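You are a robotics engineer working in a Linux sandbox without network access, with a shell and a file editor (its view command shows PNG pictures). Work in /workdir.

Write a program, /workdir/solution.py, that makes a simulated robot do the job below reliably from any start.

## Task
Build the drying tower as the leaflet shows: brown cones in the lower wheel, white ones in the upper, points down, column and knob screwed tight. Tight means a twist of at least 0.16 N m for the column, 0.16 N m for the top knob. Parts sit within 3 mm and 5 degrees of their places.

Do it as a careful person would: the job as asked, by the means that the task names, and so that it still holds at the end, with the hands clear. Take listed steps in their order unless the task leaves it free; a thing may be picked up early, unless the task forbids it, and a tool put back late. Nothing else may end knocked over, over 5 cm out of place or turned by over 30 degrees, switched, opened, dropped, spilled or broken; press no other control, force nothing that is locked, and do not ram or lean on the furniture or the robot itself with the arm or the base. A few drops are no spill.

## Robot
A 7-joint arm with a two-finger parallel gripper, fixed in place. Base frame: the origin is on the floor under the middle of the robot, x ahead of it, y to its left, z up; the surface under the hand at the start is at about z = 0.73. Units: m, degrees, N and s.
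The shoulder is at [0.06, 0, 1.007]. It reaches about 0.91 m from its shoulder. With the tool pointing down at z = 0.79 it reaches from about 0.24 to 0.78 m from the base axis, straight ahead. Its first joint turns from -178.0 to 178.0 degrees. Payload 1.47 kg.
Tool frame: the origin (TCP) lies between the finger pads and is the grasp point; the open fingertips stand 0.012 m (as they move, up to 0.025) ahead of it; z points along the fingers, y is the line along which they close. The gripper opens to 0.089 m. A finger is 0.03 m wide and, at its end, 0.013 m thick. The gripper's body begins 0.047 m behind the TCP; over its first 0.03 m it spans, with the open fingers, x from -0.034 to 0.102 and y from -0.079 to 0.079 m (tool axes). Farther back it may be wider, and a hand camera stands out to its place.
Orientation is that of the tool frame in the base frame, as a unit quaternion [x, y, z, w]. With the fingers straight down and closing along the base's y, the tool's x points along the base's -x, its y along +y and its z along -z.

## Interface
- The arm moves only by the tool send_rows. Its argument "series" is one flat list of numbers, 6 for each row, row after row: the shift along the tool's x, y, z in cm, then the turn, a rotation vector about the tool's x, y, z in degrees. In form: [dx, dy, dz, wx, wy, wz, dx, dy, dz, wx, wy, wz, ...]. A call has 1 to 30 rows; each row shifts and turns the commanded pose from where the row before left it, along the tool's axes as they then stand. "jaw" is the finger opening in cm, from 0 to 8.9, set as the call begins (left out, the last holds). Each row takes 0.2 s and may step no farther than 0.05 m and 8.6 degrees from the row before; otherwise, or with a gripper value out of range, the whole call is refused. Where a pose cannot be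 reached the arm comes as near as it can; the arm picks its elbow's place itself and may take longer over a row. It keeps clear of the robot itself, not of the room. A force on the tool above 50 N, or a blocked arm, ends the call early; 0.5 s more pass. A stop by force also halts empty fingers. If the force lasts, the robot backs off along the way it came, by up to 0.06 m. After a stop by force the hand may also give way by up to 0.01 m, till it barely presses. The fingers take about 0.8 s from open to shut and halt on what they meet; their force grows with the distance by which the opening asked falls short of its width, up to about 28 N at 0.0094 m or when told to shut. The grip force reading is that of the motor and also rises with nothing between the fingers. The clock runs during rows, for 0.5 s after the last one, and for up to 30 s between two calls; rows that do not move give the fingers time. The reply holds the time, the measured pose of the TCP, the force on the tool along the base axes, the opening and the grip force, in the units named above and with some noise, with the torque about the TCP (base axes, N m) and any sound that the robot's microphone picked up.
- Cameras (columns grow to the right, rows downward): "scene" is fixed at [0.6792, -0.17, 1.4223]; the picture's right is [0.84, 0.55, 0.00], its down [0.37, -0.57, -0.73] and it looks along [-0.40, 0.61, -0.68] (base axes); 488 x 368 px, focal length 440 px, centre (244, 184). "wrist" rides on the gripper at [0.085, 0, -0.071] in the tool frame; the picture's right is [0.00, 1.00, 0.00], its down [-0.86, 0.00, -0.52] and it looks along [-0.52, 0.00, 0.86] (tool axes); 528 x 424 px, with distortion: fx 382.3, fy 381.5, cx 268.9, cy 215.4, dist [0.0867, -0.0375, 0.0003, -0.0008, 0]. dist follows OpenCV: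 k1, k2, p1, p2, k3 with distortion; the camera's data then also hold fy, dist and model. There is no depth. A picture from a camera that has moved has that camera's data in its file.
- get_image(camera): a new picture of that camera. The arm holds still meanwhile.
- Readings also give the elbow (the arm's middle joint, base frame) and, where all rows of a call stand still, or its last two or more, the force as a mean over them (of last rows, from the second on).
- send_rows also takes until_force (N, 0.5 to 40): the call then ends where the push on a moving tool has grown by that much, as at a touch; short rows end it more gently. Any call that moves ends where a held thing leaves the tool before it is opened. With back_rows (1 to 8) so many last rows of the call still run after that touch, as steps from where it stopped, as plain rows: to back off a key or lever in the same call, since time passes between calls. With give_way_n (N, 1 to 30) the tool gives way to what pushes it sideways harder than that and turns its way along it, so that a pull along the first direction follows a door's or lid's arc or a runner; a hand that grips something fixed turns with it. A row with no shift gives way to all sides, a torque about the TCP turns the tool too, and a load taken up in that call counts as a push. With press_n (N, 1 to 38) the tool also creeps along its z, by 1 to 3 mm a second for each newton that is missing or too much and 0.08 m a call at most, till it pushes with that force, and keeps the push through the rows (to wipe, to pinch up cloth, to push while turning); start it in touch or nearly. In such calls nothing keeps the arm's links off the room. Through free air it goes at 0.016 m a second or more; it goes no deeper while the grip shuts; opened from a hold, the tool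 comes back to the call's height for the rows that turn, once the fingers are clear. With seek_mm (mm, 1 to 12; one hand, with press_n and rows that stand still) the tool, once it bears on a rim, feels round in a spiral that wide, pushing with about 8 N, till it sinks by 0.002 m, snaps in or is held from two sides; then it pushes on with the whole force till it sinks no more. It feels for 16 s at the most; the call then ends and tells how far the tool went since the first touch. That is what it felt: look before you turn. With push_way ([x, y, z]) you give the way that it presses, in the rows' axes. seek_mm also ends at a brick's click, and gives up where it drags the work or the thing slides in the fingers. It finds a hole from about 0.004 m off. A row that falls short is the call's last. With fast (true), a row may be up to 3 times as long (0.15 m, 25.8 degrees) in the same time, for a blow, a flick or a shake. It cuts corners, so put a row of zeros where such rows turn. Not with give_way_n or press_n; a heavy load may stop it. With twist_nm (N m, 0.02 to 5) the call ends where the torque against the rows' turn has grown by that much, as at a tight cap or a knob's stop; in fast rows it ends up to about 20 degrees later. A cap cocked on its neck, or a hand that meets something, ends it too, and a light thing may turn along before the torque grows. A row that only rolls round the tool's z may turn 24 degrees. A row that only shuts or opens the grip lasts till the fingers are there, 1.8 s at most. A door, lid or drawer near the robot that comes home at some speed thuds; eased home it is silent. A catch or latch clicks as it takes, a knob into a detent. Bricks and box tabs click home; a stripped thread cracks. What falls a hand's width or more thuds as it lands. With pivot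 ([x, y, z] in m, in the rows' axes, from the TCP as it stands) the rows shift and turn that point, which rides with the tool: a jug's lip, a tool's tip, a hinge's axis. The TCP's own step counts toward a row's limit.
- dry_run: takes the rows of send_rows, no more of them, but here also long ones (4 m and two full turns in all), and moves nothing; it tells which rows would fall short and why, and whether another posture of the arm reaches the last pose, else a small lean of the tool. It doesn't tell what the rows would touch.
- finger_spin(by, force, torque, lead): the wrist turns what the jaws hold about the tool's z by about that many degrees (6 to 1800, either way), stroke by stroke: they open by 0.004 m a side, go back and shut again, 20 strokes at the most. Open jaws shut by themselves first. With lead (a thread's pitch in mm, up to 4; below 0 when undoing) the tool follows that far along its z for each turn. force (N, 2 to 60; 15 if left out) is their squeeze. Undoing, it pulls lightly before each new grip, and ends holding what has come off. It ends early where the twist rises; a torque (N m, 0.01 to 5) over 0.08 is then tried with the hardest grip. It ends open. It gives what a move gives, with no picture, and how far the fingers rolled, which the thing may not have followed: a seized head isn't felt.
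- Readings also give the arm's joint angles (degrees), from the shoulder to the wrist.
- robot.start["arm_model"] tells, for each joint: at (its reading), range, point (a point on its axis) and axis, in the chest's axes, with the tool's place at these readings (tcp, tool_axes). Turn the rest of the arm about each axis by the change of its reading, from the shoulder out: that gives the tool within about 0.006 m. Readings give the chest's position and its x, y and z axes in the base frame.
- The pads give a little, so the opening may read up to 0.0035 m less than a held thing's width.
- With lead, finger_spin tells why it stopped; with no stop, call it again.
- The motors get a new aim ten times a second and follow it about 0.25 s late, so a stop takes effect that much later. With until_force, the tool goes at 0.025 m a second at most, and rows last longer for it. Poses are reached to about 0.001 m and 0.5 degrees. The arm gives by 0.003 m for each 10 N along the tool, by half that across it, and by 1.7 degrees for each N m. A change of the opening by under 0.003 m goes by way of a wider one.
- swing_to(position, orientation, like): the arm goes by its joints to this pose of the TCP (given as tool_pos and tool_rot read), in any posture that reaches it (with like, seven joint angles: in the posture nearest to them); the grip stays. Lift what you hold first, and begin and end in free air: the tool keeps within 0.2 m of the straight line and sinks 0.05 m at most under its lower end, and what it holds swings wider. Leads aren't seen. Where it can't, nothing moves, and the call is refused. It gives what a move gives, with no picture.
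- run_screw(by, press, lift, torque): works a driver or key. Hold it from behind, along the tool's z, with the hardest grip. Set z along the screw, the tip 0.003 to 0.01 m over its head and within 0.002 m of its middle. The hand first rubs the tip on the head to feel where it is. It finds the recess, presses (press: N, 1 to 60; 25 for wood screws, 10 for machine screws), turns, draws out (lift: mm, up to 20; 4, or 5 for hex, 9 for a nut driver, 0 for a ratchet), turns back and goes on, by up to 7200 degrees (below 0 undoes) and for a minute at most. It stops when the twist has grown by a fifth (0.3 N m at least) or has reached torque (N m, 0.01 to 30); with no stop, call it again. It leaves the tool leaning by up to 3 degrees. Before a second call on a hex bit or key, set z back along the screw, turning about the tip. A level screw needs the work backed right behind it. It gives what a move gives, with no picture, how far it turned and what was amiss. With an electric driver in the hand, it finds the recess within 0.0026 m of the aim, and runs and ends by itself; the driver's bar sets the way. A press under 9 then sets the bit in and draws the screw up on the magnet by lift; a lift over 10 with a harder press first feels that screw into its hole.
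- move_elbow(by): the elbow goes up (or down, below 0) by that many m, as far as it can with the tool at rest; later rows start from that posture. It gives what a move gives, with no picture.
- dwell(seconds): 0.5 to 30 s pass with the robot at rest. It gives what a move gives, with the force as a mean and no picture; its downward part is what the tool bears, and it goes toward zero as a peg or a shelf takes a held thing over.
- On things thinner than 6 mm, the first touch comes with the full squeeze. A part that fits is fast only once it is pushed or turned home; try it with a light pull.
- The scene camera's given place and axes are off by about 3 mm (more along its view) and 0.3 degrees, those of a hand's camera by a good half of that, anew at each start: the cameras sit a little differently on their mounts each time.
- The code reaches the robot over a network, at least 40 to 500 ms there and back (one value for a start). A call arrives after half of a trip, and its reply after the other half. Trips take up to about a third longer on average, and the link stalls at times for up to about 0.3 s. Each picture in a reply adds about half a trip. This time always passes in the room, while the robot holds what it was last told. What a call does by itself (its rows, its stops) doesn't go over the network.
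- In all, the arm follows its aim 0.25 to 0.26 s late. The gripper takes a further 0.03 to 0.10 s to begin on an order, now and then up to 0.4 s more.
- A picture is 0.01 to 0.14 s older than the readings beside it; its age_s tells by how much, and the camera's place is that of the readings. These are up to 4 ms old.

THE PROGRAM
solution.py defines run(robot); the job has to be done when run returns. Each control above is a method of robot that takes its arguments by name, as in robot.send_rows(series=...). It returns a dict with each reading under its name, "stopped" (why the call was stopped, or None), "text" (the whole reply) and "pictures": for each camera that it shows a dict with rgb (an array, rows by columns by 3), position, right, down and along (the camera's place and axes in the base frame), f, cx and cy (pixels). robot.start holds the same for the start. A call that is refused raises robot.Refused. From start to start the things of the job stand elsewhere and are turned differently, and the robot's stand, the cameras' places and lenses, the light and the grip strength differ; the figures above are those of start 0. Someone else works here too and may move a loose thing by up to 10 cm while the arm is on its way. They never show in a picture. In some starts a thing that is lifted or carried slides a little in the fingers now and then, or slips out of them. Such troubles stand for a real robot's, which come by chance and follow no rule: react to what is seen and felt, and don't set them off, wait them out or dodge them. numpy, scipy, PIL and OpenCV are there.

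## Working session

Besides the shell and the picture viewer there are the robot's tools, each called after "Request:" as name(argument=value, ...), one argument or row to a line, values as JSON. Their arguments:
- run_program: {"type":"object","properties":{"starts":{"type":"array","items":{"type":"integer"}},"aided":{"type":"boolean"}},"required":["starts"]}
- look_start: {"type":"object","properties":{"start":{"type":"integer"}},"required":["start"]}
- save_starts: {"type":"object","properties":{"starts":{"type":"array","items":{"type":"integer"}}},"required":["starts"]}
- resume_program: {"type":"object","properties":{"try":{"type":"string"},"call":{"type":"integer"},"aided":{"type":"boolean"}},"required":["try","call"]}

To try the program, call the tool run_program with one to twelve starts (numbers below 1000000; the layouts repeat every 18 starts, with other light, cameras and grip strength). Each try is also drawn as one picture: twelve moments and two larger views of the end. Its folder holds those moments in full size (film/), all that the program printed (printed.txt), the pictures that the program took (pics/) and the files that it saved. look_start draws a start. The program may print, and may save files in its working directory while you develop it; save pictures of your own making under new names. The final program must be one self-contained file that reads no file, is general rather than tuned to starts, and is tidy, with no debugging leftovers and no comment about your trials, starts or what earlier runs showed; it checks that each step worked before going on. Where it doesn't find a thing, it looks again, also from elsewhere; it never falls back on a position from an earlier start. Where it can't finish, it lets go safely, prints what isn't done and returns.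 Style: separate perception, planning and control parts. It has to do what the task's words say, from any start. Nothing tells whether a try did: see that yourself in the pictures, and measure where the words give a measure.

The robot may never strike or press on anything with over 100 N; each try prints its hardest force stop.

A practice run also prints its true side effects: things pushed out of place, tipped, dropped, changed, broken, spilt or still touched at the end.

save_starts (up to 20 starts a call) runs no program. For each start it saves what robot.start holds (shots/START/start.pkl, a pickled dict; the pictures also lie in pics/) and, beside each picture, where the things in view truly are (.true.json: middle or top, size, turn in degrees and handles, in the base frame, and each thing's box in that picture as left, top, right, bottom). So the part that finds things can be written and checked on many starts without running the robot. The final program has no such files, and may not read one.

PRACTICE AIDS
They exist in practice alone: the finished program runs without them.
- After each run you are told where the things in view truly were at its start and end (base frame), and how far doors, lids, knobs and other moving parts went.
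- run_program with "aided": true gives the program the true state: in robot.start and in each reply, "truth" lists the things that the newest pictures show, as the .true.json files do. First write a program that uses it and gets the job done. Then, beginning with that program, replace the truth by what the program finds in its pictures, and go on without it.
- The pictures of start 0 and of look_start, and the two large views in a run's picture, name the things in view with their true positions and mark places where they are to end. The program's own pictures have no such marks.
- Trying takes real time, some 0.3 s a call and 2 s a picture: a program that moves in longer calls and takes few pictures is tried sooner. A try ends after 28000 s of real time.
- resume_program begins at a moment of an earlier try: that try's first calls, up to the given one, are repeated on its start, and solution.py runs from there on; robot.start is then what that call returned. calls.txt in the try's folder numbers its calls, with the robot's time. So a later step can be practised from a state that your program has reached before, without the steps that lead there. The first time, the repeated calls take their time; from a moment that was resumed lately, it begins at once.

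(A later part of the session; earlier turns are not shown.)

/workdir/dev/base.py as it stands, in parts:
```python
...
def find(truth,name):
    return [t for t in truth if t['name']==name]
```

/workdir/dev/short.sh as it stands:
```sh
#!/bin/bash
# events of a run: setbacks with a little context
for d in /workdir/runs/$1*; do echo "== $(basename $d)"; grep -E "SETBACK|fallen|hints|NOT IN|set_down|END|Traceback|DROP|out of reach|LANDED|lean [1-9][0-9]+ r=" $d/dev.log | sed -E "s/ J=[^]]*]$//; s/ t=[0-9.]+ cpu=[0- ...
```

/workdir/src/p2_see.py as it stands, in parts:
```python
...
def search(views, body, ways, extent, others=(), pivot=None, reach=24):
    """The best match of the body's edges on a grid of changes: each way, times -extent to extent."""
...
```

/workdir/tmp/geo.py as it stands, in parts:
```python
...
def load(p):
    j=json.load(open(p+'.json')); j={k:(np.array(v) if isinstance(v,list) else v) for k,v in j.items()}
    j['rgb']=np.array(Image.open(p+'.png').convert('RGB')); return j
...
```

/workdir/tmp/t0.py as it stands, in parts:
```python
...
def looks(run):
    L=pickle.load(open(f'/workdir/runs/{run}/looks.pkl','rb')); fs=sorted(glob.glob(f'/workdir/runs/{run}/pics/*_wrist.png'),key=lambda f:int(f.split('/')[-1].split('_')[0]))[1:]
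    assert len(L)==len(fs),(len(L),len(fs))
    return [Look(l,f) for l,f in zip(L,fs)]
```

Request:
run_program(
  starts=[7,10,11,12],
  aided=true,
)

```text
start 7: the program ran to its end; ended at 510 s after 184 calls; force stops 0; side effects: none; picture: runs/026_start7/film.png
truly, at the start (base frame, m): tower foot middle [0.203, 0.311, 0.765], turned -74.0 degrees; cone wheel middle [0.079, 0.577, 0.75], turned -126.0 degrees; cone wheel middle [0.186, 0.679, 0.75], turned -133.0 degrees; brown cone middle [0.349, 0.417, 0.78], turned -22.0 degrees; brown cone middle [0.384, 0.403, 0.78], turned -22.0 degrees; brown cone middle [0.419, 0.389, 0.78], turned -22.0 degrees; brown cone middle [0.455, 0.375, 0.78], turned -22.0 degrees; brown cone middle [0.49, 0.361, 0.78], turned -22.0 degrees; white cone middle [0.365, 0.459, 0.78], turned -22.0 degrees; white cone middle [0.4, 0.445, 0.78], turned -22.0 degrees; white cone middle [0.436, 0.431, 0.78], turned -22.0 degrees; white cone middle [0.471, 0.417, 0.78], turned -22.0 degrees; white cone middle [0.506, 0.403, 0.78], turned -22.0 degrees; column middle [-0.086, 0.641, 0.786], turned -67.0 degrees; top knob middle [0.115, 0.43, 0.741], turned 38.0 degrees
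truly, at the end (base frame, m): tower foot middle [0.203, 0.311, 0.765], turned -74.0 degrees; cone wheel middle [0.079, 0.577, 0.75], turned -126.0 degrees; cone wheel middle [0.203, 0.312, 0.77], turned -153.0 degrees; brown cone middle [0.349, 0.417, 0.78], turned -22.0 degrees; brown cone middle [0.384, 0.403, 0.78], turned -22.0 degrees; brown cone middle [0.273, 0.184, 0.734], turned 119.0 degrees; brown cone middle [0.163, 0.291, 0.795], turned -35.0 degrees; brown cone middle [0.224, 0.353, 0.795], turned 63.0 degrees; white cone middle [0.365, 0.459, 0.78], turned -22.0 degrees; white cone middle [0.4, 0.445, 0.78], turned -22.0 degrees; white cone middle [0.436, 0.431, 0.78], turned -22.0 degrees; white cone middle [0.471, 0.417, 0.78], turned -22.0 degrees; white cone middle [0.506, 0.403, 0.78], turned -22.0 degrees; column middle [0.203, 0.311, 0.847], turned -103.0 degrees; top knob middle [0.115, 0.43, 0.741], turned 38.0 degrees; carrying block middle [0.427, 0.41, 0.745], turned -22.0 degrees
RESULT there is no place to put the brown cone down

start 10: the program ran to its end; ended at 1663 s after 619 calls; force stops 0; side effects: none; picture: runs/026_start10/film.png
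truly, at the start (base frame, m): tower foot middle [0.568, 0.272, 0.765], turned 14.0 degrees; cone wheel middle [0.356, 0.276, 0.75], turned -43.0 degrees; cone wheel middle [0.592, 0.455, 0.75], turned -82.0 degrees; brown cone middle [0.473, -0.071, 0.78], turned -94.0 degrees; brown cone middle [0.471, -0.109, 0.78], turned -94.0 degrees; brown cone middle [0.468, -0.147, 0.78], turned -94.0 degrees; brown cone middle [0.466, -0.184, 0.78], turned -94.0 degrees; brown cone middle [0.463, -0.222, 0.78], turned -94.0 degrees; white cone middle [0.518, -0.074, 0.78], turned -94.0 degrees; white cone middle [0.515, -0.111, 0.78], turned -94.0 degrees; white cone middle [0.513, -0.149, 0.78], turned -94.0 degrees; white cone middle [0.511, -0.187, 0.78], turned -94.0 degrees; white cone middle [0.508, -0.225, 0.78], turned -94.0 degrees; column middle [0.356, 0.525, 0.786], turned -73.0 degrees; top knob middle [0.522, 0.007, 0.741], turned -62.0 degrees
truly, at the end (base frame, m): tower foot middle [0.568, 0.272, 0.765], turned 14.0 degrees; cone wheel middle [0.567, 0.271, 0.872], turned -95.0 degrees; cone wheel middle [0.568, 0.272, 0.77], turned -84.0 degrees; brown cone middle [0.573, 0.227, 0.795], turned -8.0 degrees; brown cone middle [0.537, 0.307, 0.795], turned 31.0 degrees; brown cone middle [0.526, 0.253, 0.795], turned -48.0 degrees; white cone middle [0.61, 0.253, 0.897], turned -60.0 degrees; white cone middle [0.564, 0.225, 0.897], turned -85.0 degrees; white cone middle [0.597, 0.307, 0.897], turned -75.0 degrees; white cone middle [0.523, 0.26, 0.897], turned -135.0 degrees; white cone middle [0.544, 0.311, 0.897], turned -35.0 degrees; column middle [0.568, 0.272, 0.847], turned -71.0 degrees; top knob middle [0.568, 0.272, 0.904], turned -142.0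 degrees; leaflet middle [0.799, 0.105, 0.863], turned -97.0 degrees
RESULT built

start 11: the program ran to its end; ended at 1627 s after 635 calls; force stops 0; side effects: none; picture: runs/026_start11/film.png
truly, at the start (base frame, m): tower foot middle [0.343, 0.388, 0.765], turned -118.0 degrees; cone wheel middle [0.189, 0.553, 0.75], turned 135.0 degrees; cone wheel middle [0.21, 0.794, 0.75], turned -71.0 degrees; brown cone middle [0.538, 0.347, 0.78], turned -58.0 degrees; brown cone middle [0.558, 0.315, 0.78], turned -58.0 degrees; brown cone middle [0.578, 0.283, 0.78], turned -58.0 degrees; brown cone middle [0.598, 0.251, 0.78], turned -58.0 degrees; brown cone middle [0.618, 0.218, 0.78], turned -58.0 degrees; white cone middle [0.576, 0.371, 0.78], turned -58.0 degrees; white cone middle [0.597, 0.339, 0.78], turned -58.0 degrees; white cone middle [0.617, 0.307, 0.78], turned -58.0 degrees; white cone middle [0.637, 0.274, 0.78], turned -58.0 degrees; white cone middle [0.657, 0.242, 0.78], turned -58.0 degrees; column middle [0.246, 0.624, 0.786], turned -58.0 degrees; top knob middle [0.401, 0.626, 0.741], turned 44.0 degrees
truly, at the end (base frame, m): tower foot middle [0.343, 0.388, 0.765], turned -119.0 degrees; cone wheel middle [0.343, 0.387, 0.872], turned 128.0 degrees; cone wheel middle [0.344, 0.388, 0.77], turned -86.0 degrees; brown cone middle [0.314, 0.423, 0.795], turned -2.0 degrees; brown cone middle [0.347, 0.342, 0.795], turned 28.0 degrees; brown cone middle [0.3, 0.37, 0.795], turned -42.0 degrees; white cone middle [0.299, 0.372, 0.897], turned -15.0 degrees; white cone middle [0.368, 0.425, 0.897], turned -47.0 degrees; white cone middle [0.345, 0.342, 0.897], turned -106.0 degrees; white cone middle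 [0.387, 0.375, 0.897], turned -34.0 degrees; white cone middle [0.314, 0.424, 0.897], turned -151.0 degrees; column middle [0.343, 0.388, 0.847], turned -77.0 degrees; top knob middle [0.343, 0.388, 0.904], turned 108.0 degrees; carrying block middle [0.597, 0.295, 0.745], turned -58.0 degrees
RESULT built

start 12: the program ran to its end; ended at 1421 s after 548 calls; force stops 0; side effects: none; picture: runs/026_start12/film.png
truly, at the start (base frame, m): tower foot middle [0.275, 0.481, 0.765], turned 148.0 degrees; cone wheel middle [0.064, 0.537, 0.75], turned 134.0 degrees; cone wheel middle [0.197, 0.671, 0.75], turned -64.0 degrees; brown cone middle [0.415, 0.34, 0.78], turned -74.0 degrees; brown cone middle [0.425, 0.304, 0.78], turned -74.0 degrees; brown cone middle [0.436, 0.267, 0.78], turned -74.0 degrees; brown cone middle [0.446, 0.231, 0.78], turned -74.0 degrees; brown cone middle [0.457, 0.194, 0.78], turned -74.0 degrees; white cone middle [0.458, 0.353, 0.78], turned -74.0 degrees; white cone middle [0.469, 0.316, 0.78], turned -74.0 degrees; white cone middle [0.479, 0.279, 0.78], turned -74.0 degrees; white cone middle [0.489, 0.243, 0.78], turned -74.0 degrees; white cone middle [0.5, 0.206, 0.78], turned -74.0 degrees; column middle [-0.039, 0.59, 0.786], turned -37.0 degrees; top knob middle [0.187, 0.3, 0.741], turned -9.0 degrees
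truly, at the end (base frame, m): tower foot middle [0.276, 0.481, 0.765], turned 148.0 degrees; cone wheel middle [0.276, 0.481, 0.872], turned 142.0 degrees; cone wheel middle [0.276, 0.48, 0.77], turned -73.0 degrees; brown cone middle [0.288, 0.436, 0.795], turned -159.0 degrees; brown cone middle [0.237, 0.454, 0.795], turned -129.0 degrees; brown cone middle [0.321, 0.479, 0.795], turned -116.0 degrees; white cone middle [0.292, 0.523, 0.897], turned -49.0 degrees; white cone middle [0.238, 0.455, 0.897], turned -62.0 degrees; white cone middle [0.24, 0.509, 0.897], turned -57.0 degrees; white cone middle [0.288, 0.437, 0.897], turned -32.0 degrees; white cone middle [0.321, 0.479, 0.897], turned -23.0 degrees; column middle [0.276, 0.481, 0.847], turned 59.0 degrees; top knob middle [0.276, 0.481, 0.904], turned 6.0 degrees; carrying block middle [0.457, 0.273, 0.745], turned -74.0 degrees; leaflet middle [0.609, 0.561, 0.863], turned -33.0 degrees
RESULT built
```

```bash
cd /workdir; dev/short.sh 026
```

```text
== 026_start10
  DROP wheel(0.63@34 z90) lean 0 at row 5/9 tower 0.085
#31 !!! SETBACK deliberate drop
  hints cpu=42 (0.63@35 z20) (0.42@44 z80) (0.60@30 z145)
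  fallen wheel(0.63@35 z29) lean 9 share 0.84 err [0.3 0.6 0.1] lean 8.9/9 yaw 0.1
  DROP column(0.57@46 z86) lean 0 at row 6/15 tower 0.180
#87 !!! SETBACK deliberate drop
  hints cpu=77 (0.57@46 z56) (0.84@54 z56)
  fallen column(0.57@46 z56) lean 0 share 0.59 err [-0.8  0.6  0.3] lean 0.0/0
#120 !!! SETBACK the column is gone from the fingers
  hints cpu=121 (0.46@29 z18) (0.51@31 z101) (0.62@-2 z56)
  fallen column(0.46@29 z14) lean 101 share 0.63 err [1.4 1.2 0.5] lean 100.8/101
#139 take column(0.46@29 z14) lean 101 r=0.449 roll=-3 pitch=50
#146 set_down 6 seats lean 0
  DROP brown cone(0.52@20 z88) lean 0 at row 15/17 tower 0.093
#271 !!! SETBACK deliberate drop
  hints cpu=233 (0.52@20 z43)
  fallen brown cone(0.52@21 z42) lean 0 share 0.85 err [0.1 0.3 0. ] lean 0.0/0
  DROP knob(0.54@24 z182) lean 0 at row 13/15 tower 0.052
#353 !!! SETBACK deliberate drop
  hints cpu=284 (0.55@25 z160)
  fallen knob(0.55@25 z158) lean 0 share 0.74 err [0.2 0.8 0. ] lean 0.0/0
  DROP white cone(0.52@-18 z87) lean 0 at row 3/25 tower 0.435
#459 !!! SETBACK deliberate drop
  hints cpu=339 (0.53@-13 z38)
  fallen white cone(0.53@-14 z5) lean 88 share 0.93 err [-0.8  1.  -0.5] lean 88.0/88
#484 take white cone(0.53@-14 z5) lean 88 r=0.537 roll=74 pitch=-20
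#520 !!! SETBACK the part slipped out of the fingers
#521 !!! SETBACK the arm fell short of its aim
  hints cpu=379 (0.52@30 z243)
  fallen white cone(0.65@23 z151) lean 89 share 0.23 err [109.6 -57.3 -15.8] lean 88.6/0
  fallen white cone(0.54@13 z42) lean 0 share 0.79 err [-0.3  0.8  0. ] lean 0.0/0
END #619 t=1662.5 done=14 cpu=430
== 026_start11
  DROP wheel(0.68@66 z98) lean 0 at row 10/19 tower 0.233
#32 !!! SETBACK deliberate drop
  hints cpu=43 (0.67@66 z20) (0.56@76 z80) (0.63@69 z145)
  fallen wheel(0.67@66 z20) lean 0 share 0.82 err [ 0.4 -0.5  0. ] lean 0.0/0 yaw 0.3
  hints cpu=60 (0.67@66 z51) (0.78@54 z14)
  fallen knob(0.67@66 z40) lean 96 share 0.24 err [-185.9  -12.8   28.6] lean 95.5/0
  fallen knob(0.78@54 z11) lean 0 share 0.68 err [ 0.4 -0.3  0.1] lean 0.0/0
  DROP brown cone(0.59@36 z87) lean 0 at row 1/9 tower 0.199
#178 !!! SETBACK deliberate drop
  hints cpu=122 (0.59@36 z67)
  fallen brown cone(0.59@36 z51) lean 0 share 0.76 err [ 0.1 -0.7  1.3] lean 0.0/0
#282 set_down 6 seats lean 0
  DROP knob(0.71@58 z27) lean 0 at row 5/12 tower 0.228
#285 !!! SETBACK deliberate drop
  hints cpu=162 (0.70@58 z15) (0.49@54 z180)
  fallen knob(0.70@58 z11) lean 0 share 0.76 err [ 0.5 -0.6  0.1] lean 0.0/0
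#319 !!! SETBACK the knob is not where it was
  hints cpu=192 (0.76@54 z17) (0.48@54 z177)
  fallen knob(0.76@54 z11) lean 0 share 0.71 err [-0.4 -0.2  0.1] lean 0.0/0
#359 set_down 6 seats lean 0
  DROP white cone(0.49@40 z139) lean 0 at row 15/22 tower 0.116
#409 !!! SETBACK deliberate drop
  hints cpu=239 (0.50@44 z48)
  fallen white cone(0.50@42 z11) lean 80 share 0.89 err [-0.6  0.4 -0.5] lean 79.6/80
#443 take white cone(0.50@42 z11) lean 80 r=0.504 roll=-88 pitch=-10
#455 set_down 18 seats lean 90
  fallen white cone(0.64@76 z5) lean 88 share 0.86 err [0.2 0.1 0.6] lean 88.1/88
#481 take white cone(0.64@76 z5) lean 88 r=0.609 roll=-0 pitch=30
  DROP white cone(0.60@45 z88) lean 0 at row 5/13 tower 0.148
#527 !!! SETBACK deliberate drop
  hints cpu=325 (0.60@45 z43)
  fallen white cone(0.60@45 z42) lean 0 share 0.65 err [ 0.4 -0.1  0. ] lean 0.0/0
  NOT IN PLACE
END #635 t=1627.1 done=14 cpu=370
== 026_start12
  DROP column(0.56@73 z116) lean 0 at row 13/17 tower 0.075
#53 !!! SETBACK deliberate drop
  hints cpu=44 (0.55@75 z56) (0.50@59 z56) (0.31@48 z56)
  fallen column(0.55@75 z56) lean 0 share 0.61 err [ 0.1 -0.8  0.3] lean 0.0/0
  DROP brown cone(0.48@57 z89) lean 0 at row 6/8 tower 0.090
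#109 !!! SETBACK deliberate drop
  hints cpu=97 (0.48@57 z46)
  fallen brown cone(0.48@57 z42) lean 0 share 0.94 err [ 0.3 -0.3  0. ] lean 0.0/0
  DROP brown cone(0.46@42 z86) lean 0 at row 2/13 tower 0.217
#152 !!! SETBACK deliberate drop
  hints cpu=137 (0.42@52 z40)
  fallen brown cone(0.43@48 z5) lean 88 share 0.91 err [ 1.1 -0.1 -0.3] lean 88.2/88
#184 take brown cone(0.43@48 z5) lean 88 r=0.416 roll=114 pitch=-20
#260 !!! SETBACK the brown cone does not go into its place
#260 set_down 4 seats lean 0
  DROP brown cone(0.46@35 z80) lean 0 at row 0/14 tower 0.267
#287 !!! SETBACK deliberate drop
  hints cpu=191 (0.46@35 z67)
  fallen brown cone(0.46@35 z51) lean 0 share 0.80 err [ 0.7 -1.1  1.3] lean 0.0/0
  DROP brown cone(0.43@51 z87) lean 0 at row 18/29 tower 0.151
#332 !!! SETBACK deliberate drop
  hints cpu=235 (0.42@51 z44)
  fallen brown cone(0.43@51 z42) lean 0 share 0.87 err [-0.  -0.3  0. ] lean 0.0/0
END #548 t=1420.5 done=14 cpu=311
== 026_start7
  DROP brown cone(0.34@53 z102) lean 0 at row 10/12 tower 0.074
#143 !!! SETBACK deliberate drop
  hints cpu=67 
  fallen brown cone(0.28@41 z5) lean 89 share 0.62 err [0.7 0.7 1.5] lean 89.3/88
  fallen brown cone(0.28@41 z5) lean 87 share 0.60 err [ 0.1 -0.2  1.1] lean 87.1/88
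#172 take brown cone(0.28@41 z5) lean 87 r=0.250 roll=-13 pitch=0
#180 set_down 18 seats lean 90
#180 !!! SETBACK there is no place to put the brown cone down
#180 set_down 18 seats lean 90
#180 !!! SETBACK there is no place to put the brown cone down
#180 set_down 18 seats lean 90
#180 !!! SETBACK there is no place to put the brown cone down
#180 set_down 18 seats lean 90
#180 !!! SETBACK there is no place to put the brown cone down
#180 set_down 18 seats lean 90
#180 !!! SETBACK there is no place to put the brown cone down
END #184 t=509.9 done=4 cpu=110
```

```bash
cd /workdir; sed -n '/#172 /,$p' runs/026_start7/dev.log | head -12 | cut -c1-260; echo; sed -n '/#184 /,/#287 /p' runs/026_start12/dev.log | cut -c1-260; echo; sed -n '/#484 /,/#53[0-9] /p' runs/026_start10/dev.log | cut -c1-260;
```

```text
#172 t=466.8 cpu=109 take brown cone(0.28@41 z5) lean 87 r=0.250 roll=-13 pitch=0 J=[77, -53, -20, 158, -16, 73, -107]
  locate brown cone share 0.61 moved [0.9 0.5 0. ] 0.0 err [1.1 0.3 1.1] lean 87.1/88
  locate brown cone share 0.35 moved [-0.8  0.8  0. ] 0.0 err [0.2 1.1 1.1] lean 87.1/88
#180 t=501.9 cpu=109 set_down 18 seats lean 90 J=[38, -21, 6, 172, 5, 28, 9]
#180 !!! SETBACK there is no place to put the brown cone down
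#180 t=501.9 cpu=109 recover  J=[38, -21, 6, 172, 5, 28, 9]
#180 t=501.9 cpu=109 set_down 18 seats lean 90 J=[38, -21, 6, 172, 5, 28, 9]
#180 !!! SETBACK there is no place to put the brown cone down
#180 t=501.9 cpu=109 recover  J=[38, -21, 6, 172, 5, 28, 9]
#180 t=501.9 cpu=110 set_down 18 seats lean 90 J=[38, -21, 6, 172, 5, 28, 9]
#180 !!! SETBACK there is no place to put the brown cone down
#180 t=501.9 cpu=110 recover  J=[38, -21, 6, 172, 5, 28, 9]

#184 t=533.5 cpu=150 take brown cone(0.43@48 z5) lean 88 r=0.416 roll=114 pitch=-20 J=[31, -5, 22, 136, 3, 49, -136]
  locate brown cone share 0.83 moved [ 0.7 -0.3  0. ] 0.0 err [ 1.8 -0.3 -0.3] lean 88.2/88
  locate brown cone share 0.84 moved [ 0.6 -0.1  0. ] 0.0 err [ 2.3 -0.4 -0.3] lean 88.2/88
#196 t=560.2 cpu=150 mount brown cone J=[26, 9, 30, 143, -48, 32, -69]
  held brown cone share 0.49 at [-57.9  -0.   54.1] moved [ 0.  -0.   4.1] turn [ 0.   1.4 -0. ] o=0.011 err [ 0.8  1.9 -2.7] lean 1.3/1
  tower share 0.60 moved [0. 0. 0.] [-0.4  0. ] err [-0.3 -0.6  0. ] lean 0.0/0 yaw -1.2
  lowered high=17.1 r=0.463 roll=0 pitch=67 off [0.4 1.1 0. ]
  held brown cone share 0.81 at [-57.9   0.   47.5] moved [ 0.   0.  -6.7] turn [ 0.  -3.8  0. ] o=0.011 err [ 0.3 -0.1 -1.6] lean 4.0/3
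  tower share 0.64 moved [0. 0. 0.] [0.1 0. ] err [-0.3 -0.6  0. ] lean 0.0/0 yaw -1.1
  lowered high=-1.3 r=0.464 roll=-0 pitch=71 off [0.1 0.1 0. ]
  tower share 0.78 moved [0. 0. 0.] [0.6 0. ] err [-0.3 -0.6  0. ] lean 0.0/0 yaw -0.5
  seated brown cone share 0.97 dz 0.2 lean 0.4 err [-0.1 -0.6  0. ] lean 0.0/0
#215 t=588.8 cpu=154 take brown cone(0.46@35 z50) lean 0 r=0.461 roll=0 pitch=0 J=[52, 42, 10, 163, 0, -95, -8]
  locate brown cone share 0.84 moved [-0.1 -0.6  0. ] 0.0 err [-0.4 -1.   0. ] lean 0.0/0
  locate brown cone share 0.92 moved [-0.8 -0.1  0. ] 0.0 err [-1.1 -1.   0. ] lean 0.0/0
#223 t=603.9 cpu=155 mount brown cone J=[44, 7, -8, 128, 2, 45, -1]
  held brown cone share 0.87 at [-0.6  0.  90. ] moved [ 0.1  0.  -0.8] turn [ 0.   0.1 -0. ] o=0.0117 err [ 0.1 -1.4  1. ] lean 0.1/0
  tower share 0.67 moved [ 1.5 -0.1  0. ] [0.3 0. ] err [ 1.3 -0.7  0. ] lean 0.0/0 yaw -0.2
  lowered high=0.9 r=0.543 roll=60 pitch=-0 off [ 0.1 -0.5  0. ]
  tower share 0.65 moved [0. 0. 0.] [-0.6  0. ] err [ 1.3 -0.7  0. ] lean 0.0/0 yaw -0.9
  seated brown cone share 0.81 dz 0.7 lean 0.7 err [ 0.5 -0.4  0. ] lean 0.0/0
#232 t=620.7 cpu=159 take brown cone(0.45@31 z50) lean 0 r=0.449 roll=75 pitch=0 J=[62, 19, 9, 106, -3, 55, -58]
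  locate brown cone share 0.76 moved [ 0.6 -1.2  0. ] 0.0 err [ 0.6 -2.2  0. ] lean 0.0/0
  locate brown cone share 0.89 moved [0.2 0.2 0. ] 0.0 err [ 0.8 -2.   0. ] lean 0.0/0
#241 t=639.1 cpu=161 mount brown cone J=[38, 5, -8, 130, 0, 45, -76]
  held brown cone share 0.28 at [ 0.2  0.  90.4] moved [-0.  0. -0.] turn [-0. -0. -0.] o=0.0114 err [-1.5 -1.1  0.3] lean 0.2/0
  tower share 0.62 moved [0. 0. 0.] [0.3 0. ] err [ 1.3 -0.7  0. ] lean 0.0/0 yaw -0.5
  lowered high=18.8 r=0.491 roll=-30 pitch=-0 off [ 0.3 -0.2  0. ]
  held brown cone share 0.40 at [ 0.2  0.  81.4] moved [-0.  0. -9.] turn [-0. -0. -0.] o=0.0114 err [-0.6 -0.2  8.3] lean 0.2/1
  tower share 0.61 moved [0. 0. 0.] [1.2 0. ] err [ 1.3 -0.7  0. ] lean 0.0/0 yaw -0.3
  lowered high=8.7 r=0.490 roll=-30 pitch=-0 off [-0.5  0.3  0. ]
  held brown cone share 0.62 at [ 0.2  0.  80.1] moved [-0.  -0.  -1.3] turn [-0. -0. -0.] o=0.0114 err [ 0.1 -0.5 10.1] lean 0.3/2
  tower share 0.61 moved [0. 0. 0.] [1.6 0. ] err [ 1.3 -0.7  0. ] lean 0.0/0 yaw -0.7
  lowered high=10.0 r=0.490 roll=-30 pitch=-0 off [ 0.5 -0.2  0. ]
#260 !!! SETBACK the brown cone does not go into its place
#260 t=669.9 cpu=164 recover  J=[51, 12, 18, 120, -5, 49, 33]
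#260 t=669.9 cpu=164 set_down 4 seats lean 0 J=[51, 12, 18, 120, -5, 49, 33]
  held brown cone share 0.58 at [ 0.2  0.  87.4] moved [-0.   0.   7.3] turn [-0.  0. -0.] o=0.0114 err [ 0.1 -0.1  3. ] lean 0.1/2
  lowered high=2.7 r=0.461 roll=-20 pitch=-0 off [ 0.5 -0.2  0. ]
#268 t=683.3 cpu=165 survey    J=[32, 6, 4, 127, 0, 48, 20]
  surveyed True 3 carry(0.48@34 z0) wheel(0.54@90 z0) knob(0.32@67 z0) foot(0.53@66 z0) missing []
#276 t=692.7 cpu=174 take brown cone(0.46@35 z50) lean 0 r=0.460 roll=15 pitch=0 J=[28, -13, -2, 105, -1, 58, 0]
  locate brown cone share 0.77 moved [-0.  -0.9  0. ] -0.0 err [ 0.4 -1.3  0. ] lean 0.0/0
  locate brown cone share 0.91 moved [-0.7 -0.2  0. ] 0.0 err [-0.4 -1.6  0. ] lean 0.0/0
#284 t=715.9 cpu=175 mount brown cone J=[32, 7, 3, 128, -1, 45, -15]
  DROP brown cone(0.46@35 z80) lean 0 at row 0/14 tower 0.267
#287 !!! SETBACK deliberate drop

#484 t=1343.8 cpu=352 take white cone(0.53@-14 z5) lean 88 r=0.537 roll=74 pitch=-20 J=[19, 18, -37, 111, 13, 55, 125]
  locate white cone share 0.94 moved [-0.3 -0.5  0. ] 0.0 err [-1.1  0.4 -0.5] lean 88.0/88
  locate white cone share 0.93 moved [-0.1 -0.2  0. ] 0.0 err [-1.2  0.2 -0.5] lean 88.0/88
#494 t=1378.2 cpu=355 mount white cone J=[0, 32, -4, 104, -20, 54, -54]
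  held white cone share 0.65 at [-58.8   0.   49.6] moved [-0.4  0.  -1.2] turn [ 0.  -0.2 -0. ] o=0.0111 err [ 0.   0.2 -0.3] lean 0.1/0
  tower share 0.74 moved [0. 0. 0.] [0.  0.7] err [-0.6  0.1  0. ] lean 0.0/0 yaw 0.8
  lowered high=-0.7 r=0.507 roll=-0 pitch=68 off [ 0.6 -0.1  0. ]
  tower share 0.75 moved [0. 0. 0.] [ 0.  -0.5] err [0.4 1.1 0. ] lean 0.0/0 yaw 0.4
  seated white cone share 0.98 dz 0.4 lean 0.1 err [0.6 0.5 0. ] lean 0.0/0
#505 t=1399.3 cpu=359 take white cone(0.48@-18 z50) lean 0 r=0.477 roll=0 pitch=0 J=[-31, -35, 67, 154, 160, 31, -132]
  locate white cone share 0.98 moved [-0.8 -0.4  0. ] 0.0 err [-0.8  0.3  0. ] lean 0.0/0
  locate white cone share 0.89 moved [-0.4  0.   0. ] 0.0 err [-1.1  0.3  0. ] lean 0.0/0
#516 t=1419.6 cpu=360 mount white cone J=[131, -47, -127, 86, 141, -67, -151]
    #520 send_rows p=[0.5841, 0.1242, 0.8791] F=[-1.1, 1.6, 2.1] o=0.0092 J=[172, -62, -123, 56, 132, -82, -156] ['stopped in row 14: the held thing left the tool; the commanded pose is now the measured one']
#520 !!! SETBACK the part slipped out of the fingers
#520 t=1428.0 cpu=362 recover  J=[172, -62, -123, 56, 132, -82, -156]
#520 t=1428.0 cpu=362 survey    J=[172, -62, -123, 56, 132, -82, -156]
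    #521 send_rows p=[0.5841, 0.1218, 0.9502] F=[0.4, 0.2, -0.4] o=0.0092 J=[176, -62, -118, 42, 129, -94, -160] []
#521 !!! SETBACK the arm fell short of its aim
#521 t=1429.3 cpu=362 recover  J=[176, -62, -118, 42, 129, -94, -160]
#521 t=1429.3 cpu=362 survey    J=[176, -62, -118, 42, 129, -94, -160]
    #522 send_rows p=[0.5841, 0.1217, 0.9501] F=[0.1, 0.2, 0.2] o=0.0889 J=[176, -62, -118, 42, 129, -94, -160] ['heard: thud']
  surveyed True 4 carry(0.46@-19 z-0) foot(0.58@28 z0) missing ['white cone']
  hints cpu=379 (0.52@30 z243)
#530 t=1442.2 cpu=379 look_for white cone (0.52@30 z243) J=[-14, -13, -3, 105, -1, 58, 0]
```

```bash
cd /workdir; grep -h -B1 "left the tool" runs/*/dev.log | grep "left the tool" | cut -c1-140; echo; grep -H "held .* cone" runs/02*/dev.log | python -c "
import sys,re
import numpy as np
R=[]
for l in sys.stdin:
    m=re.search(r'share (\S+) at \[(.*?)\] moved \[(.*?)\] turn \[(.*?)\] o=(\S+) err \[(.*?)\]',l)
    if not m: continue
    f=lambda s:np.array(s.split(),float)
    sh,at,mv,tu,o,er=float(m[1]),f(m[2]),f(m[3]),f(m[4]),float(m[5]),f(m[6])
    R.append((sh,mv[2],er[2],np.hypot(*er[:2])))
    if abs(mv[2])>2 or abs(er[2])>2.5 or sh<.45: print(l[5:18],l[l.find('held'):].strip()[:150])
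R=np.array(R); print(len(R),np.percentile(R[:,3],[50,90,99]))
"; grep -h "lowered" runs/02*/dev.log | sed -E 's/.*high=([-0-9.]+).*/\1/' | sort -n | awk '{a[int($1/3)]++} END{for(k in a) print k*3,a[k]}' | sort -n
```

```text
    #175 send_rows p=[0.3836, 0.3379, 0.9486] F=[-2.0, -1.1, -1.8] o=0.0 ['heard: thud', 'stopped in row 7: the held thing left the tool; th
    #176 send_rows p=[0.1608, 0.5622, 0.9673] F=[0.4, 0.4, -0.1] o=0.0 ['heard: thud', 'stopped in row 8: the held thing left the tool; the 
    #195 send_rows p=[0.1531, 0.5818, 0.9684] F=[0.1, 0.0, 0.0] o=0.0003 ['heard: thud', 'stopped in row 8: the held thing left the tool; th
    #214 send_rows p=[0.1505, 0.5815, 0.8158] F=[0.0, 2.0, 2.2] o=0.0002 ['stopped in row 1: the held thing left the tool; the commanded pos
    #47 send_rows p=[0.3776, 0.3626, 0.8883] F=[0.4, 0.2, 0.0] o=0.0 ['heard: thud', 'stopped in row 14: the held thing left the tool; the c
    #277 send_rows p=[0.2789, 0.5058, 0.9225] F=[2.2, -0.7, 0.5] o=0.0 ['heard: thud', 'stopped in row 10: the held thing left the tool; the
    #520 send_rows p=[0.5841, 0.1242, 0.8791] F=[-1.1, 1.6, 2.1] o=0.0092 J=[172, -62, -123, 56, 132, -82, -156] ['stopped in row 14: the he

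021_start1/de held brown cone share 0.00 at [-0.1 -0.  90.8] moved [ 0.  -0.   0.8] turn [0. 0. 0.] o=0.0118 err [-2.3  0.7 -0.2] lean 0.3/0
021_start1/de held brown cone share 0.44 at [ 0.1 -0.  90.7] moved [ 0.  -0.  -0.2] turn [0. 0. 0.] o=0.0113 err [-0.3  0.3  0. ] lean 0.1/0
021_start1/de held brown cone share 0.62 at [-0.1  0.  93.9] moved [-0.   0.   3.8] turn [-0. -0.  0.] o=0.0116 err [ 0.5 -1.4 -3.8] lean 0.2/0
021_start1/de held white cone share 0.74 at [-0.7  0.  94.2] moved [-0.   0.   4.1] turn [ 0. -0.  0.] o=0.0117 err [-1.6 -0.5 -3.5] lean 0.1/0
021_start1/de held white cone share 0.23 at [-0.4  0.  90.6] moved [0.1 0.  0.4] turn [0.  0.1 0. ] o=0.0114 err [-1.5 -0.7 -0.8] lean 0.2/0
021_start1/de held white cone share 0.16 at [ 0.  -0.  90.4] moved [ 0.  -0.   0.4] turn [ 0.  0. -0.] o=0.0114 err [-0.8 -0.5  0.2] lean 0.2/0
021_start1/de held white cone share 0.64 at [ 0.1 -0.  94.8] moved [-0.  -0.   3.9] turn [-0. -0. -0.] o=0.0119 err [-1.2 -0.5 -4.3] lean 0.2/0
021_start14/d held brown cone share 0.60 at [-0.3  0.  88.8] moved [ 0.   0.  -2.1] turn [-0.  0. -0.] o=0.0115 err [ 0.2 -0.5  1.1] lean 0.1/0
021_start14/d held brown cone share 0.00 at [-0.5  0.  90.3] moved [ 0.   0.  -0.8] turn [-0.  0.  0.] o=0.0111 err [ 0.3 -1.3  0.6] lean 0.3/1
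021_start14/d held brown cone share 0.00 at [-0.8  0.  89.8] moved [ 0.   0.  -0.8] turn [ 0. -0.  0.] o=0.0116 err [ 0.1 -0.7  0.4] lean 0.2/0
021_start14/d held white cone share 0.87 at [ 0.3 -0.  92.3] moved [-0.1 -0.   2.5] turn [ 0.  -0.1  0. ] o=0.0113 err [ 0.  -1.4 -2.6] lean 0.3/0
021_start14/d held white cone share 0.55 at [-0.3 -0.  88.8] moved [ 0.  -0.  -2.2] turn [-0.  0. -0.] o=0.0113 err [-0.6 -0.6 -0.4] lean 0.1/0
021_start14/d held white cone share 0.34 at [-0.2  0.  89.7] moved [-0.   0.  -0.5] turn [ 0. -0. -0.] o=0.0116 err [-0.2  0.3  0. ] lean 0.1/1
021_start6/de held brown cone share 0.00 at [ 0.  -0.  90.2] moved [ 0. -0.  0.] turn [ 0. -0.  0.] o=0.0118 err [-0.2 -0.5  0.1] lean 0.2/1
021_start6/de held brown cone share 0.23 at [-0.1  0.  89.4] moved [-0.   0.  -1.1] turn [0. 0. 0.] o=0.0115 err [0.1 0.5 0.9] lean 0.2/0
021_start6/de held white cone share 0.87 at [ 0.2  0.  87.6] moved [-0.   0.  -2.5] turn [-0. -0.  0.] o=0.0113 err [ 0.7 -0.6  0.2] lean 0.2/1
021_start6/de held white cone share 0.36 at [ 0.6  0.  89.1] moved [ 0.   0.  -0.4] turn [ 0.  0. -0.] o=0.0116 err [-0.1 -0.   0.6] lean 0.3/0
021_start6/de held white cone share 0.79 at [-0.7  0.  93.6] moved [-0.   0.   3.1] turn [ 0. -0.  0.] o=0.0113 err [-0.7  0.2 -3.3] lean 0.1/0
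024_start5/de held brown cone share 0.00 at [-1.  -0.  89.1] moved [ 0.  -0.  -0.8] turn [0. 0. 0.] o=0.0111 err [-0.1  0.5  0.7] lean 0.1/0
024_start5/de held brown cone share 0.32 at [-0.2  0.  90.6] moved [0.  0.  0.6] turn [-0.  0. -0.] o=0.0115 err [ 0.  -2.  -0.3] lean 0.1/0
024_start5/de held brown cone share 0.12 at [-0.2 -0.  89.1] moved [-0.  -0.  -0.6] turn [-0. -0.  0.] o=0.0114 err [-0.3  0.3  1.8] lean 0.2/0
025_start7/de held brown cone share 0.00 at [ 0.3  0.  90.4] moved [0. 0. 0.] turn [-0. -0.  0.] o=0.0112 err [0.3 0.3 0.2] lean 0.1/0
025_start7/de held brown cone share 0.23 at [-0.1  0.  89.1] moved [-0.   0.  -0.7] turn [ 0. -0. -0.] o=0.0113 err [ 0.9 -0.   0.5] lean 0.1/0
025_start7/de held brown cone share 0.23 at [59.3  0.  16.8] moved [0.3 0.  0.4] turn [ 0.   0.1 -0. ] o=0.0088 err [1.9 1.1 2.5] lean 90.2/90
026_start10/d held brown cone share 0.21 at [-0.1  0.  90. ] moved [ 0.   0.  -0.4] turn [0. 0. 0.] o=0.0111 err [-0.7 -0.5 -0.1] lean 0.1/0
026_start10/d held brown cone share 0.24 at [ 0.1  0.  90.5] moved [0.  0.  0.5] turn [-0.  0. -0.] o=0.0116 err [-0.  -0.9 -0.5] lean 0.2/0
026_start11/d held white cone share 0.69 at [ 0.2 -0.  93.2] moved [-0.1 -0.   2.8] turn [-0.  -0.1 -0. ] o=0.0115 err [-0.6 -0.9 -2.9] lean 0.4/0
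026_start11/d held white cone share 0.53 at [ 0.8  0.  82.7] moved [-0.  0. -7.] turn [ 0. -0.  0.] o=0.0117 err [-0.4 -0.2  6.6] lean 0.1/0
026_start12/d held brown cone share 0.49 at [-57.9  -0.   54.1] moved [ 0.  -0.   4.1] turn [ 0.   1.4 -0. ] o=0.011 err [ 0.8  1.9 -2.7] lean 1.3/1
026_start12/d held brown cone share 0.81 at [-57.9   0.   47.5] moved [ 0.   0.  -6.7] turn [ 0.  -3.8  0. ] o=0.011 err [ 0.3 -0.1 -1.6] lean 4.0/3
026_start12/d held brown cone share 0.28 at [ 0.2  0.  90.4] moved [-0.  0. -0.] turn [-0. -0. -0.] o=0.0114 err [-1.5 -1.1  0.3] lean 0.2/0
026_start12/d held brown cone share 0.40 at [ 0.2  0.  81.4] moved [-0.  0. -9.] turn [-0. -0. -0.] o=0.0114 err [-0.6 -0.2  8.3] lean 0.2/1
026_start12/d held brown cone share 0.62 at [ 0.2  0.  80.1] moved [-0.  -0.  -1.3] turn [-0. -0. -0.] o=0.0114 err [ 0.1 -0.5 10.1] lean 0.3/2
026_start12/d held brown cone share 0.58 at [ 0.2  0.  87.4] moved [-0.   0.   7.3] turn [-0.  0. -0.] o=0.0114 err [ 0.1 -0.1  3. ] lean 0.1/2
026_start12/d held white cone share 0.39 at [-0.5  0.  88.7] moved [-0.   0.  -0.8] turn [-0. -0.  0.] o=0.0115 err [-1.2 -0.9  0.1] lean 0.2/1
026_start12/d held white cone share 0.40 at [ 0.2 -0.  88.5] moved [ 0.1 -0.  -0.5] turn [ 0.  0. -0.] o=0.0112 err [-0.4 -1.   0.9] lean 0.5/0
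026_start12/d held white cone share 0.32 at [-0.3 -0.  90.2] moved [ 0.  -0.  -0.3] turn [-0.  0. -0.] o=0.0112 err [-0.6 -1.1  0.7] lean 0.1/0
026_start7/de held brown cone share 0.39 at [ 0.2  0.  91. ] moved [-0.   0.   0.4] turn [-0. -0. -0.] o=0.0116 err [-0.6 -0.6 -0.9] lean 0.3/1
026_start7/de held brown cone share 0.00 at [ 0.2  0.  89.4] moved [-0.   0.  -0.4] turn [ 0.  0. -0.] o=0.0115 err [0.2 0.3 0.2] lean 0.2/0
026_start7/de held brown cone share 0.00 at [ 0.2  0.  89.4] moved [ 0.   0.  -0.4] turn [ 0.  0. -0.] o=0.0115 err [ 0.5 -0.1  0.8] lean 0.2/0
89 [0.84852814 1.58069886 2.22049543]
-3 4
0 91
3 8
6 5
9 8
12 1
15 2
18 6
21 3
36 2
```

```bash
cd /workdir; grep -H "  held [wck]" runs/0[12]*/dev.log | grep -v " cone" | python -c "
import sys,re
import numpy as np
R=[]
for l in sys.stdin:
    m=re.search(r'share (\S+) at \[(.*?)\] moved \[(.*?)\] turn \[(.*?)\] o=(\S+) err \[(.*?)\]',l)
    if not m: continue
    f=lambda s:np.array(s.split(),float)
    sh,at,mv,tu,o,er=float(m[1]),f(m[2]),f(m[3]),f(m[4]),float(m[5]),f(m[6])
    R.append((sh,mv[2],er[2],np.hypot(*er[:2])))
    if abs(mv[2])>1.2 or abs(er[2])>1.5 or sh<.35 or np.abs(tu[:2]).max()>1: print(l[5:18],l[l.find('held'):].strip()[:150])
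R=np.array(R); print(len(R),np.percentile(R[:,3],[50,90,99]))
"; grep -n -B3 -A3 "#520" runs/026_start10/calls.txt | cut -c1-200 | head; sed -n 515,523p runs/026_start10/calls.txt | cut -c1-220; grep -H "gone from" runs/*/dev.log
```

```text
014_start0/de held knob share 0.63 at [-2.6  0.  34.3] moved [-2.   0.   3.1] turn [0.  0.8 0. ] o=0.0296 err [-0.5 -2.  -3.1] lean 1.0/1
014_start0/de held knob share 0.38 at [-1.4 -0.  34.4] moved [-1.3 -0.   2.1] turn [-0. -0.  0.] o=0.0287 err [-1.6 -3.5 -6.5] lean 0.2/90
016_start1/de held column share 0.33 at [ 0.3  0.  71.3] moved [-0.   0.  -0.9] turn [ 0. -0. -0.] o=0.0246 err [0.5 0.3 0.5] lean 0.2/0
016_start14/d held wheel share 0.50 at [-8.5  0.  50.1] moved [-0.2  0.  -1.8] turn [ 0.1 -0.1 -0.3] o=0.0303 err [0.1 0.5 1.6] lean 0.2/0 yaw -0.3
016_start16/d held column share 0.31 at [-0.  -0.  71.2] moved [-0.  -0.  -0.2] turn [-0. -0.  0.] o=0.025 err [-0.2 -0.3  0.6] lean 0.1/1
016_start16/d held column share 0.34 at [ 0.  -0.  67.4] moved [ 0.   0.  -3.8] turn [-0.  0. -0.] o=0.025 err [-0.6  0.   2.4] lean 0.2/6
019_start3/de held wheel share 0.55 at [-0.7 -0.  50.9] moved [ 0.1 -0.  -1.6] turn [-0.   0.1 -0.5] o=0.0316 err [ 0.2 -0.8  0.4] lean 0.2/0 yaw -5.5
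019_start8/de held wheel share 0.31 at [ 0.6  0.  51.9] moved [-0.1  0.  -0.1] turn [-0.  -0.  -0.7] o=0.031 err [-0.9 -0.6  0.6] lean 0.3/0 yaw 0.5
019_start8/de held column share 0.28 at [-0.3 -0.  73.6] moved [-0.  -0.   1.2] turn [-0. -0.  0.] o=0.0249 err [-0.7 -1.4 -1. ] lean 0.1/0
021_start1/de held column share 0.30 at [ 0.8 -0.  71.7] moved [-0.  -0.  -1.2] turn [ 0. -0. -0.] o=0.0246 err [0.4 0.6 0.7] lean 0.0/0
021_start14/d held column share 0.34 at [-23.3   0.   72.4] moved [-0.5  0.  -0.4] turn [ 0.  -0.4  0. ] o=0.0246 err [-0.5  0.2  0.3] lean 0.4/0
021_start14/d held knob share 0.63 at [10.2 -0.  34.9] moved [-0.  -0.   1.5] turn [0.  1.1 0. ] o=0.0301 err [-0.4 -1.5 -1. ] lean 0.9/0
021_start14/d held knob share 0.61 at [ 0.   0.  34.2] moved [-0.   0.   1.3] turn [-0. -0.  0.] o=0.0299 err [-0.4 -0.6 -1.8] lean 0.2/0
021_start5/de held column share 0.19 at [-0.4 -0.  71.9] moved [-0.  -0.  -0.6] turn [ 0. -0.  0.] o=0.0248 err [-0.1 -0.   0.1] lean 0.2/0
021_start6/de held wheel share 0.40 at [-25.    0.   50.8] moved [0.  0.  0.1] turn [ 0.2 -0.6 -0.4] o=0.0318 err [0.7 0.5 1.7] lean 0.7/0 yaw -3.1
024_start10/d held wheel share 0.36 at [-0.  -0.  51.3] moved [ 0.1 -0.  -0.3] turn [ 0.   0.1 -1.6] o=0.0316 err [-0.3 -0.1  1.9] lean 0.2/0 yaw -1.2
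024_start10/d held wheel share 0.30 at [-0.1 -0.  52.3] moved [-0.1  0.   1.1] turn [ 0.  -0.1 -1. ] o=0.0316 err [-0.1 -0.5  0.8] lean 0.4/3 yaw -1.0
024_start5/de held column share 0.31 at [-0.1  0.  72.2] moved [-0.   0.   0.3] turn [-0. -0.  0.] o=0.025 err [-0.2 -0.4 -0.8] lean 0.3/0
026_start10/d held column share 0.35 at [33.6 -0.  49.6] moved [-0.1 -0.  -2.2] turn [-0. -1. -0.] o=0.0249 err [3.5 0.3 1.8] lean 1.0/0
026_start10/d held column share 0.27 at [-1.   0.  71.6] moved [ 0.   0.  -1.2] turn [-0.  0.  0.] o=0.0247 err [-0.7 -0.1 -0.4] lean 0.1/0
026_start10/d held knob share 0.46 at [ 0.9  0.  30. ] moved [-0.   0.  -2.3] turn [ 0.  0. -0.] o=0.0298 err [ 1.  -0.1  1.5] lean 0.3/0
026_start11/d held knob share 0.69 at [-11.4   0.   34.2] moved [-0.6  0.   0.1] turn [ 0.  -1.5 -0. ] o=0.03 err [-0.2 -0.8 -1.1] lean 1.6/0
026_start11/d held knob share 0.43 at [ 0.2  0.  29.7] moved [ 0.   0.  -2.6] turn [ 0.  0. -0.] o=0.0292 err [ 0.3 -0.8  0.9] lean 0.1/0
026_start12/d held column share 0.45 at [ 0.1 -0.  70.9] moved [ 0.  -0.  -1.4] turn [ 0.  0. -0.] o=0.0249 err [-0.4  0.4  1.4] lean 0.2/0
83 [0.56568542 1.31146424 3.57323129]
515 1418.2 s send_rows
516 1419.6 s send_rows
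517 1422.6 s send_rows
518 1423.8 s move_elbow
519 1424.8 s swing_to
520 1428.0 s send_rows
521 1429.3 s send_rows
522 1430.9 s send_rows
523 1435.4 s swing_to
runs/026_start10/dev.log:#120 !!! SETBACK the column is gone from the fingers
```

```bash
cd /workdir; python - <<'E'
import pickle,glob,collections,numpy as np
for r in sorted(glob.glob('runs/02[1-6]*/looks.pkl')):
    L=pickle.load(open(r,'rb')); d=collections.defaultdict(list)
    for l in L:
        k=('held '+l['held'][0][:5]) if l['held'] else 'free %.0f'%(round(l['opening']*1000/2.5)*2.5)
        d[k].append(l['opening']*1e3)
    print(r[5:16],{k:(round(min(v),1),round(max(v),1)) for k,v in sorted(d.items()) if 'free 2' in k or 'brown' in k or 'white' in k})
E
grep -h "o=0.00[6-9]" runs/*/dev.log | cut -c1-170 | head -20
```

```text
021_start1/ {'free 22': (22.4, 23.4), 'held brown': (11.3, 11.8), 'held white': (11.4, 11.9)}
021_start14 {'free 22': (22.3, 23.4), 'held brown': (11.1, 11.7), 'held white': (11.3, 11.7)}
021_start5/ {}
021_start6/ {'free 22': (22.2, 23.7), 'held brown': (11.1, 11.8), 'held white': (11.3, 11.8)}
024_start10 {}
024_start11 {}
024_start5/ {'free 22': (22.3, 23.4), 'held brown': (11.1, 11.6)}
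024_start7/ {}
025_start10 {}
025_start11 {}
025_start12 {}
025_start7/ {'free 22': (23.0, 23.2), 'held brown': (8.8, 11.7)}
026_start10 {'free 22': (22.1, 23.4), 'held brown': (11.1, 11.6), 'held white': (11.1, 11.7)}
026_start11 {'free 22': (22.2, 23.5), 'held brown': (10.8, 11.7), 'held white': (9.1, 11.7)}
026_start12 {'free 22': (22.3, 23.3), 'held brown': (11.0, 11.7), 'held white': (11.2, 11.7)}
026_start7/ {'free 22': (22.9, 23.4), 'held brown': (11.5, 11.6)}
  held brown cone share 0.23 at [59.3  0.  16.8] moved [0.3 0.  0.4] turn [ 0.   0.1 -0. ] o=0.0088 err [1.9 1.1 2.5] lean 90.2/90
    #520 send_rows p=[0.5841, 0.1242, 0.8791] F=[-1.1, 1.6, 2.1] o=0.0092 J=[172, -62, -123, 56, 132, -82, -156] ['stopped in row 14: the held thing left the tool; the co
    #521 send_rows p=[0.5841, 0.1218, 0.9502] F=[0.4, 0.2, -0.4] o=0.0092 J=[176, -62, -118, 42, 129, -94, -160] []
  held white cone share 0.50 at [28.3 -0.  24.4] moved [-0.8 -0.   0.7] turn [ 0.  -0.7 -0. ] o=0.0091 err [-0.8 -1.  -0.6] lean 89.1/90
```

```bash
cd /workdir; grep -H -B2 -A1 "left the tool" runs/*/dev.log | cut -c1-210 | sed 's/runs\///; s/dev.log//' | head -60; dev/short.sh 021_start6
```

```text
016_start1/-  locate knob share 0.59 moved [-0.3 -0.3  0. ] 0.0 err [-0.6  0.8  0.1] lean 0.0/0
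016_start1/-#173 t=443.9 cpu=42 mount knob J=[49, 0, -6, 150, 0, 29, 30]
016_start1/:    #175 send_rows p=[0.3836, 0.3379, 0.9486] F=[-2.0, -1.1, -1.8] o=0.0 ['heard: thud', 'stopped in row 7: the held thing left the tool; the commanded pose is now the measured one']
016_start1/-#175 !!! SETBACK the part slipped out of the fingers
--
016_start14/-  locate wheel share 0.68 moved [-0.2 -0.4  0. ] 0.0 err [ 0.2 -0.5  0. ] lean 0.0/0 yaw 0.1
016_start14/-#175 t=443.5 cpu=40 mount wheel J=[59, 32, 24, 102, -16, 49, 11]
016_start14/:    #176 send_rows p=[0.1608, 0.5622, 0.9673] F=[0.4, 0.4, -0.1] o=0.0 ['heard: thud', 'stopped in row 8: the held thing left the tool; the commanded pose is now the measured one']
016_start14/-#176 !!! SETBACK the part slipped out of the fingers
--
016_start14/-  locate wheel share 0.62 moved [-0.  -0.9  0. ] 0.0 err [ 0.2 -1.1  0. ] lean 0.0/0 yaw -0.0
016_start14/-#194 t=485.0 cpu=50 mount wheel J=[86, 33, -6, 98, 4, 49, -3]
016_start14/:    #195 send_rows p=[0.1531, 0.5818, 0.9684] F=[0.1, 0.0, 0.0] o=0.0003 ['heard: thud', 'stopped in row 8: the held thing left the tool; the commanded pose is now the measured one']
016_start14/-#195 !!! SETBACK the part slipped out of the fingers
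--
016_start14/-  locate wheel share 0.50 moved [-0.  -0.6  0. ] -2.2 err [ 0.2 -1.4  0. ] lean 0.0/0 yaw -2.4
016_start14/-#213 t=528.3 cpu=61 mount wheel J=[86, 32, -6, 99, 4, 49, -3]
016_start14/:    #214 send_rows p=[0.1505, 0.5815, 0.8158] F=[0.0, 2.0, 2.2] o=0.0002 ['stopped in row 1: the held thing left the tool; the commanded pose is now the measured one']
016_start14/-#214 !!! SETBACK the part slipped out of the fingers
--
016_start6/-  locate column share 0.55 moved [ 0.3 -0.3  0. ] 0.0 err [0.6 0.1 0.2] lean 0.0/0
016_start6/-#45 t=112.3 cpu=19 mount column J=[125, 41, -48, 96, 35, 58, -6]
016_start6/:    #47 send_rows p=[0.3776, 0.3626, 0.8883] F=[0.4, 0.2, 0.0] o=0.0 ['heard: thud', 'stopped in row 14: the held thing left the tool; the commanded pose is now the measured one']
016_start6/-#47 !!! SETBACK the part slipped out of the fingers
--
021_start14/-  locate knob share 0.61 moved [ 0.4 -0.2  0. ] 0.0 err [ 0.1 -1.   0.1] lean 0.0/0
021_start14/-#276 t=704.9 cpu=142 mount knob J=[76, 34, 3, 100, -2, 46, 1]
021_start14/:    #277 send_rows p=[0.2789, 0.5058, 0.9225] F=[2.2, -0.7, 0.5] o=0.0 ['heard: thud', 'stopped in row 10: the held thing left the tool; the commanded pose is now the measured one']
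021_start14/-#277 !!! SETBACK the part slipped out of the fingers
--
026_start10/-  locate white cone share 0.89 moved [-0.4  0.   0. ] 0.0 err [-1.1  0.3  0. ] lean 0.0/0
026_start10/-#516 t=1419.6 cpu=360 mount white cone J=[131, -47, -127, 86, 141, -67, -151]
026_start10/:    #520 send_rows p=[0.5841, 0.1242, 0.8791] F=[-1.1, 1.6, 2.1] o=0.0092 J=[172, -62, -123, 56, 132, -82, -156] ['stopped in row 14: the held thing left the tool; the commanded pose is
026_start10/-#520 !!! SETBACK the part slipped out of the fingers
== 021_start6
  NOT IN PLACE
#147 !!! SETBACK the brown cone does not go into its place
#147 set_down 3 seats lean 0
  NOT IN PLACE
  NOT IN PLACE
  NOT IN PLACE
  NOT IN PLACE
#356 !!! SETBACK the white cone does not sit in its place
  hints cpu=177 (0.44@43 z191) (0.44@43 z187) (0.43@44 z180)
  fallen white cone(0.44@43 z168) lean 0 share 0.90 err [0.8 0.1 0.9] lean 0.0/0
  NOT IN PLACE
  NOT IN PLACE
#480 !!! SETBACK a white cone is out of its place
  hints cpu=230 (0.52@47 z182) (0.52@47 z184) (0.52@48 z184) (0.52@47 z159)
  fallen white cone(0.52@47 z168) lean 0 share 0.91 err [-0.1  0.   1.1] lean 0.0/0
END #562 t=1429.7 done=14 cpu=257
```

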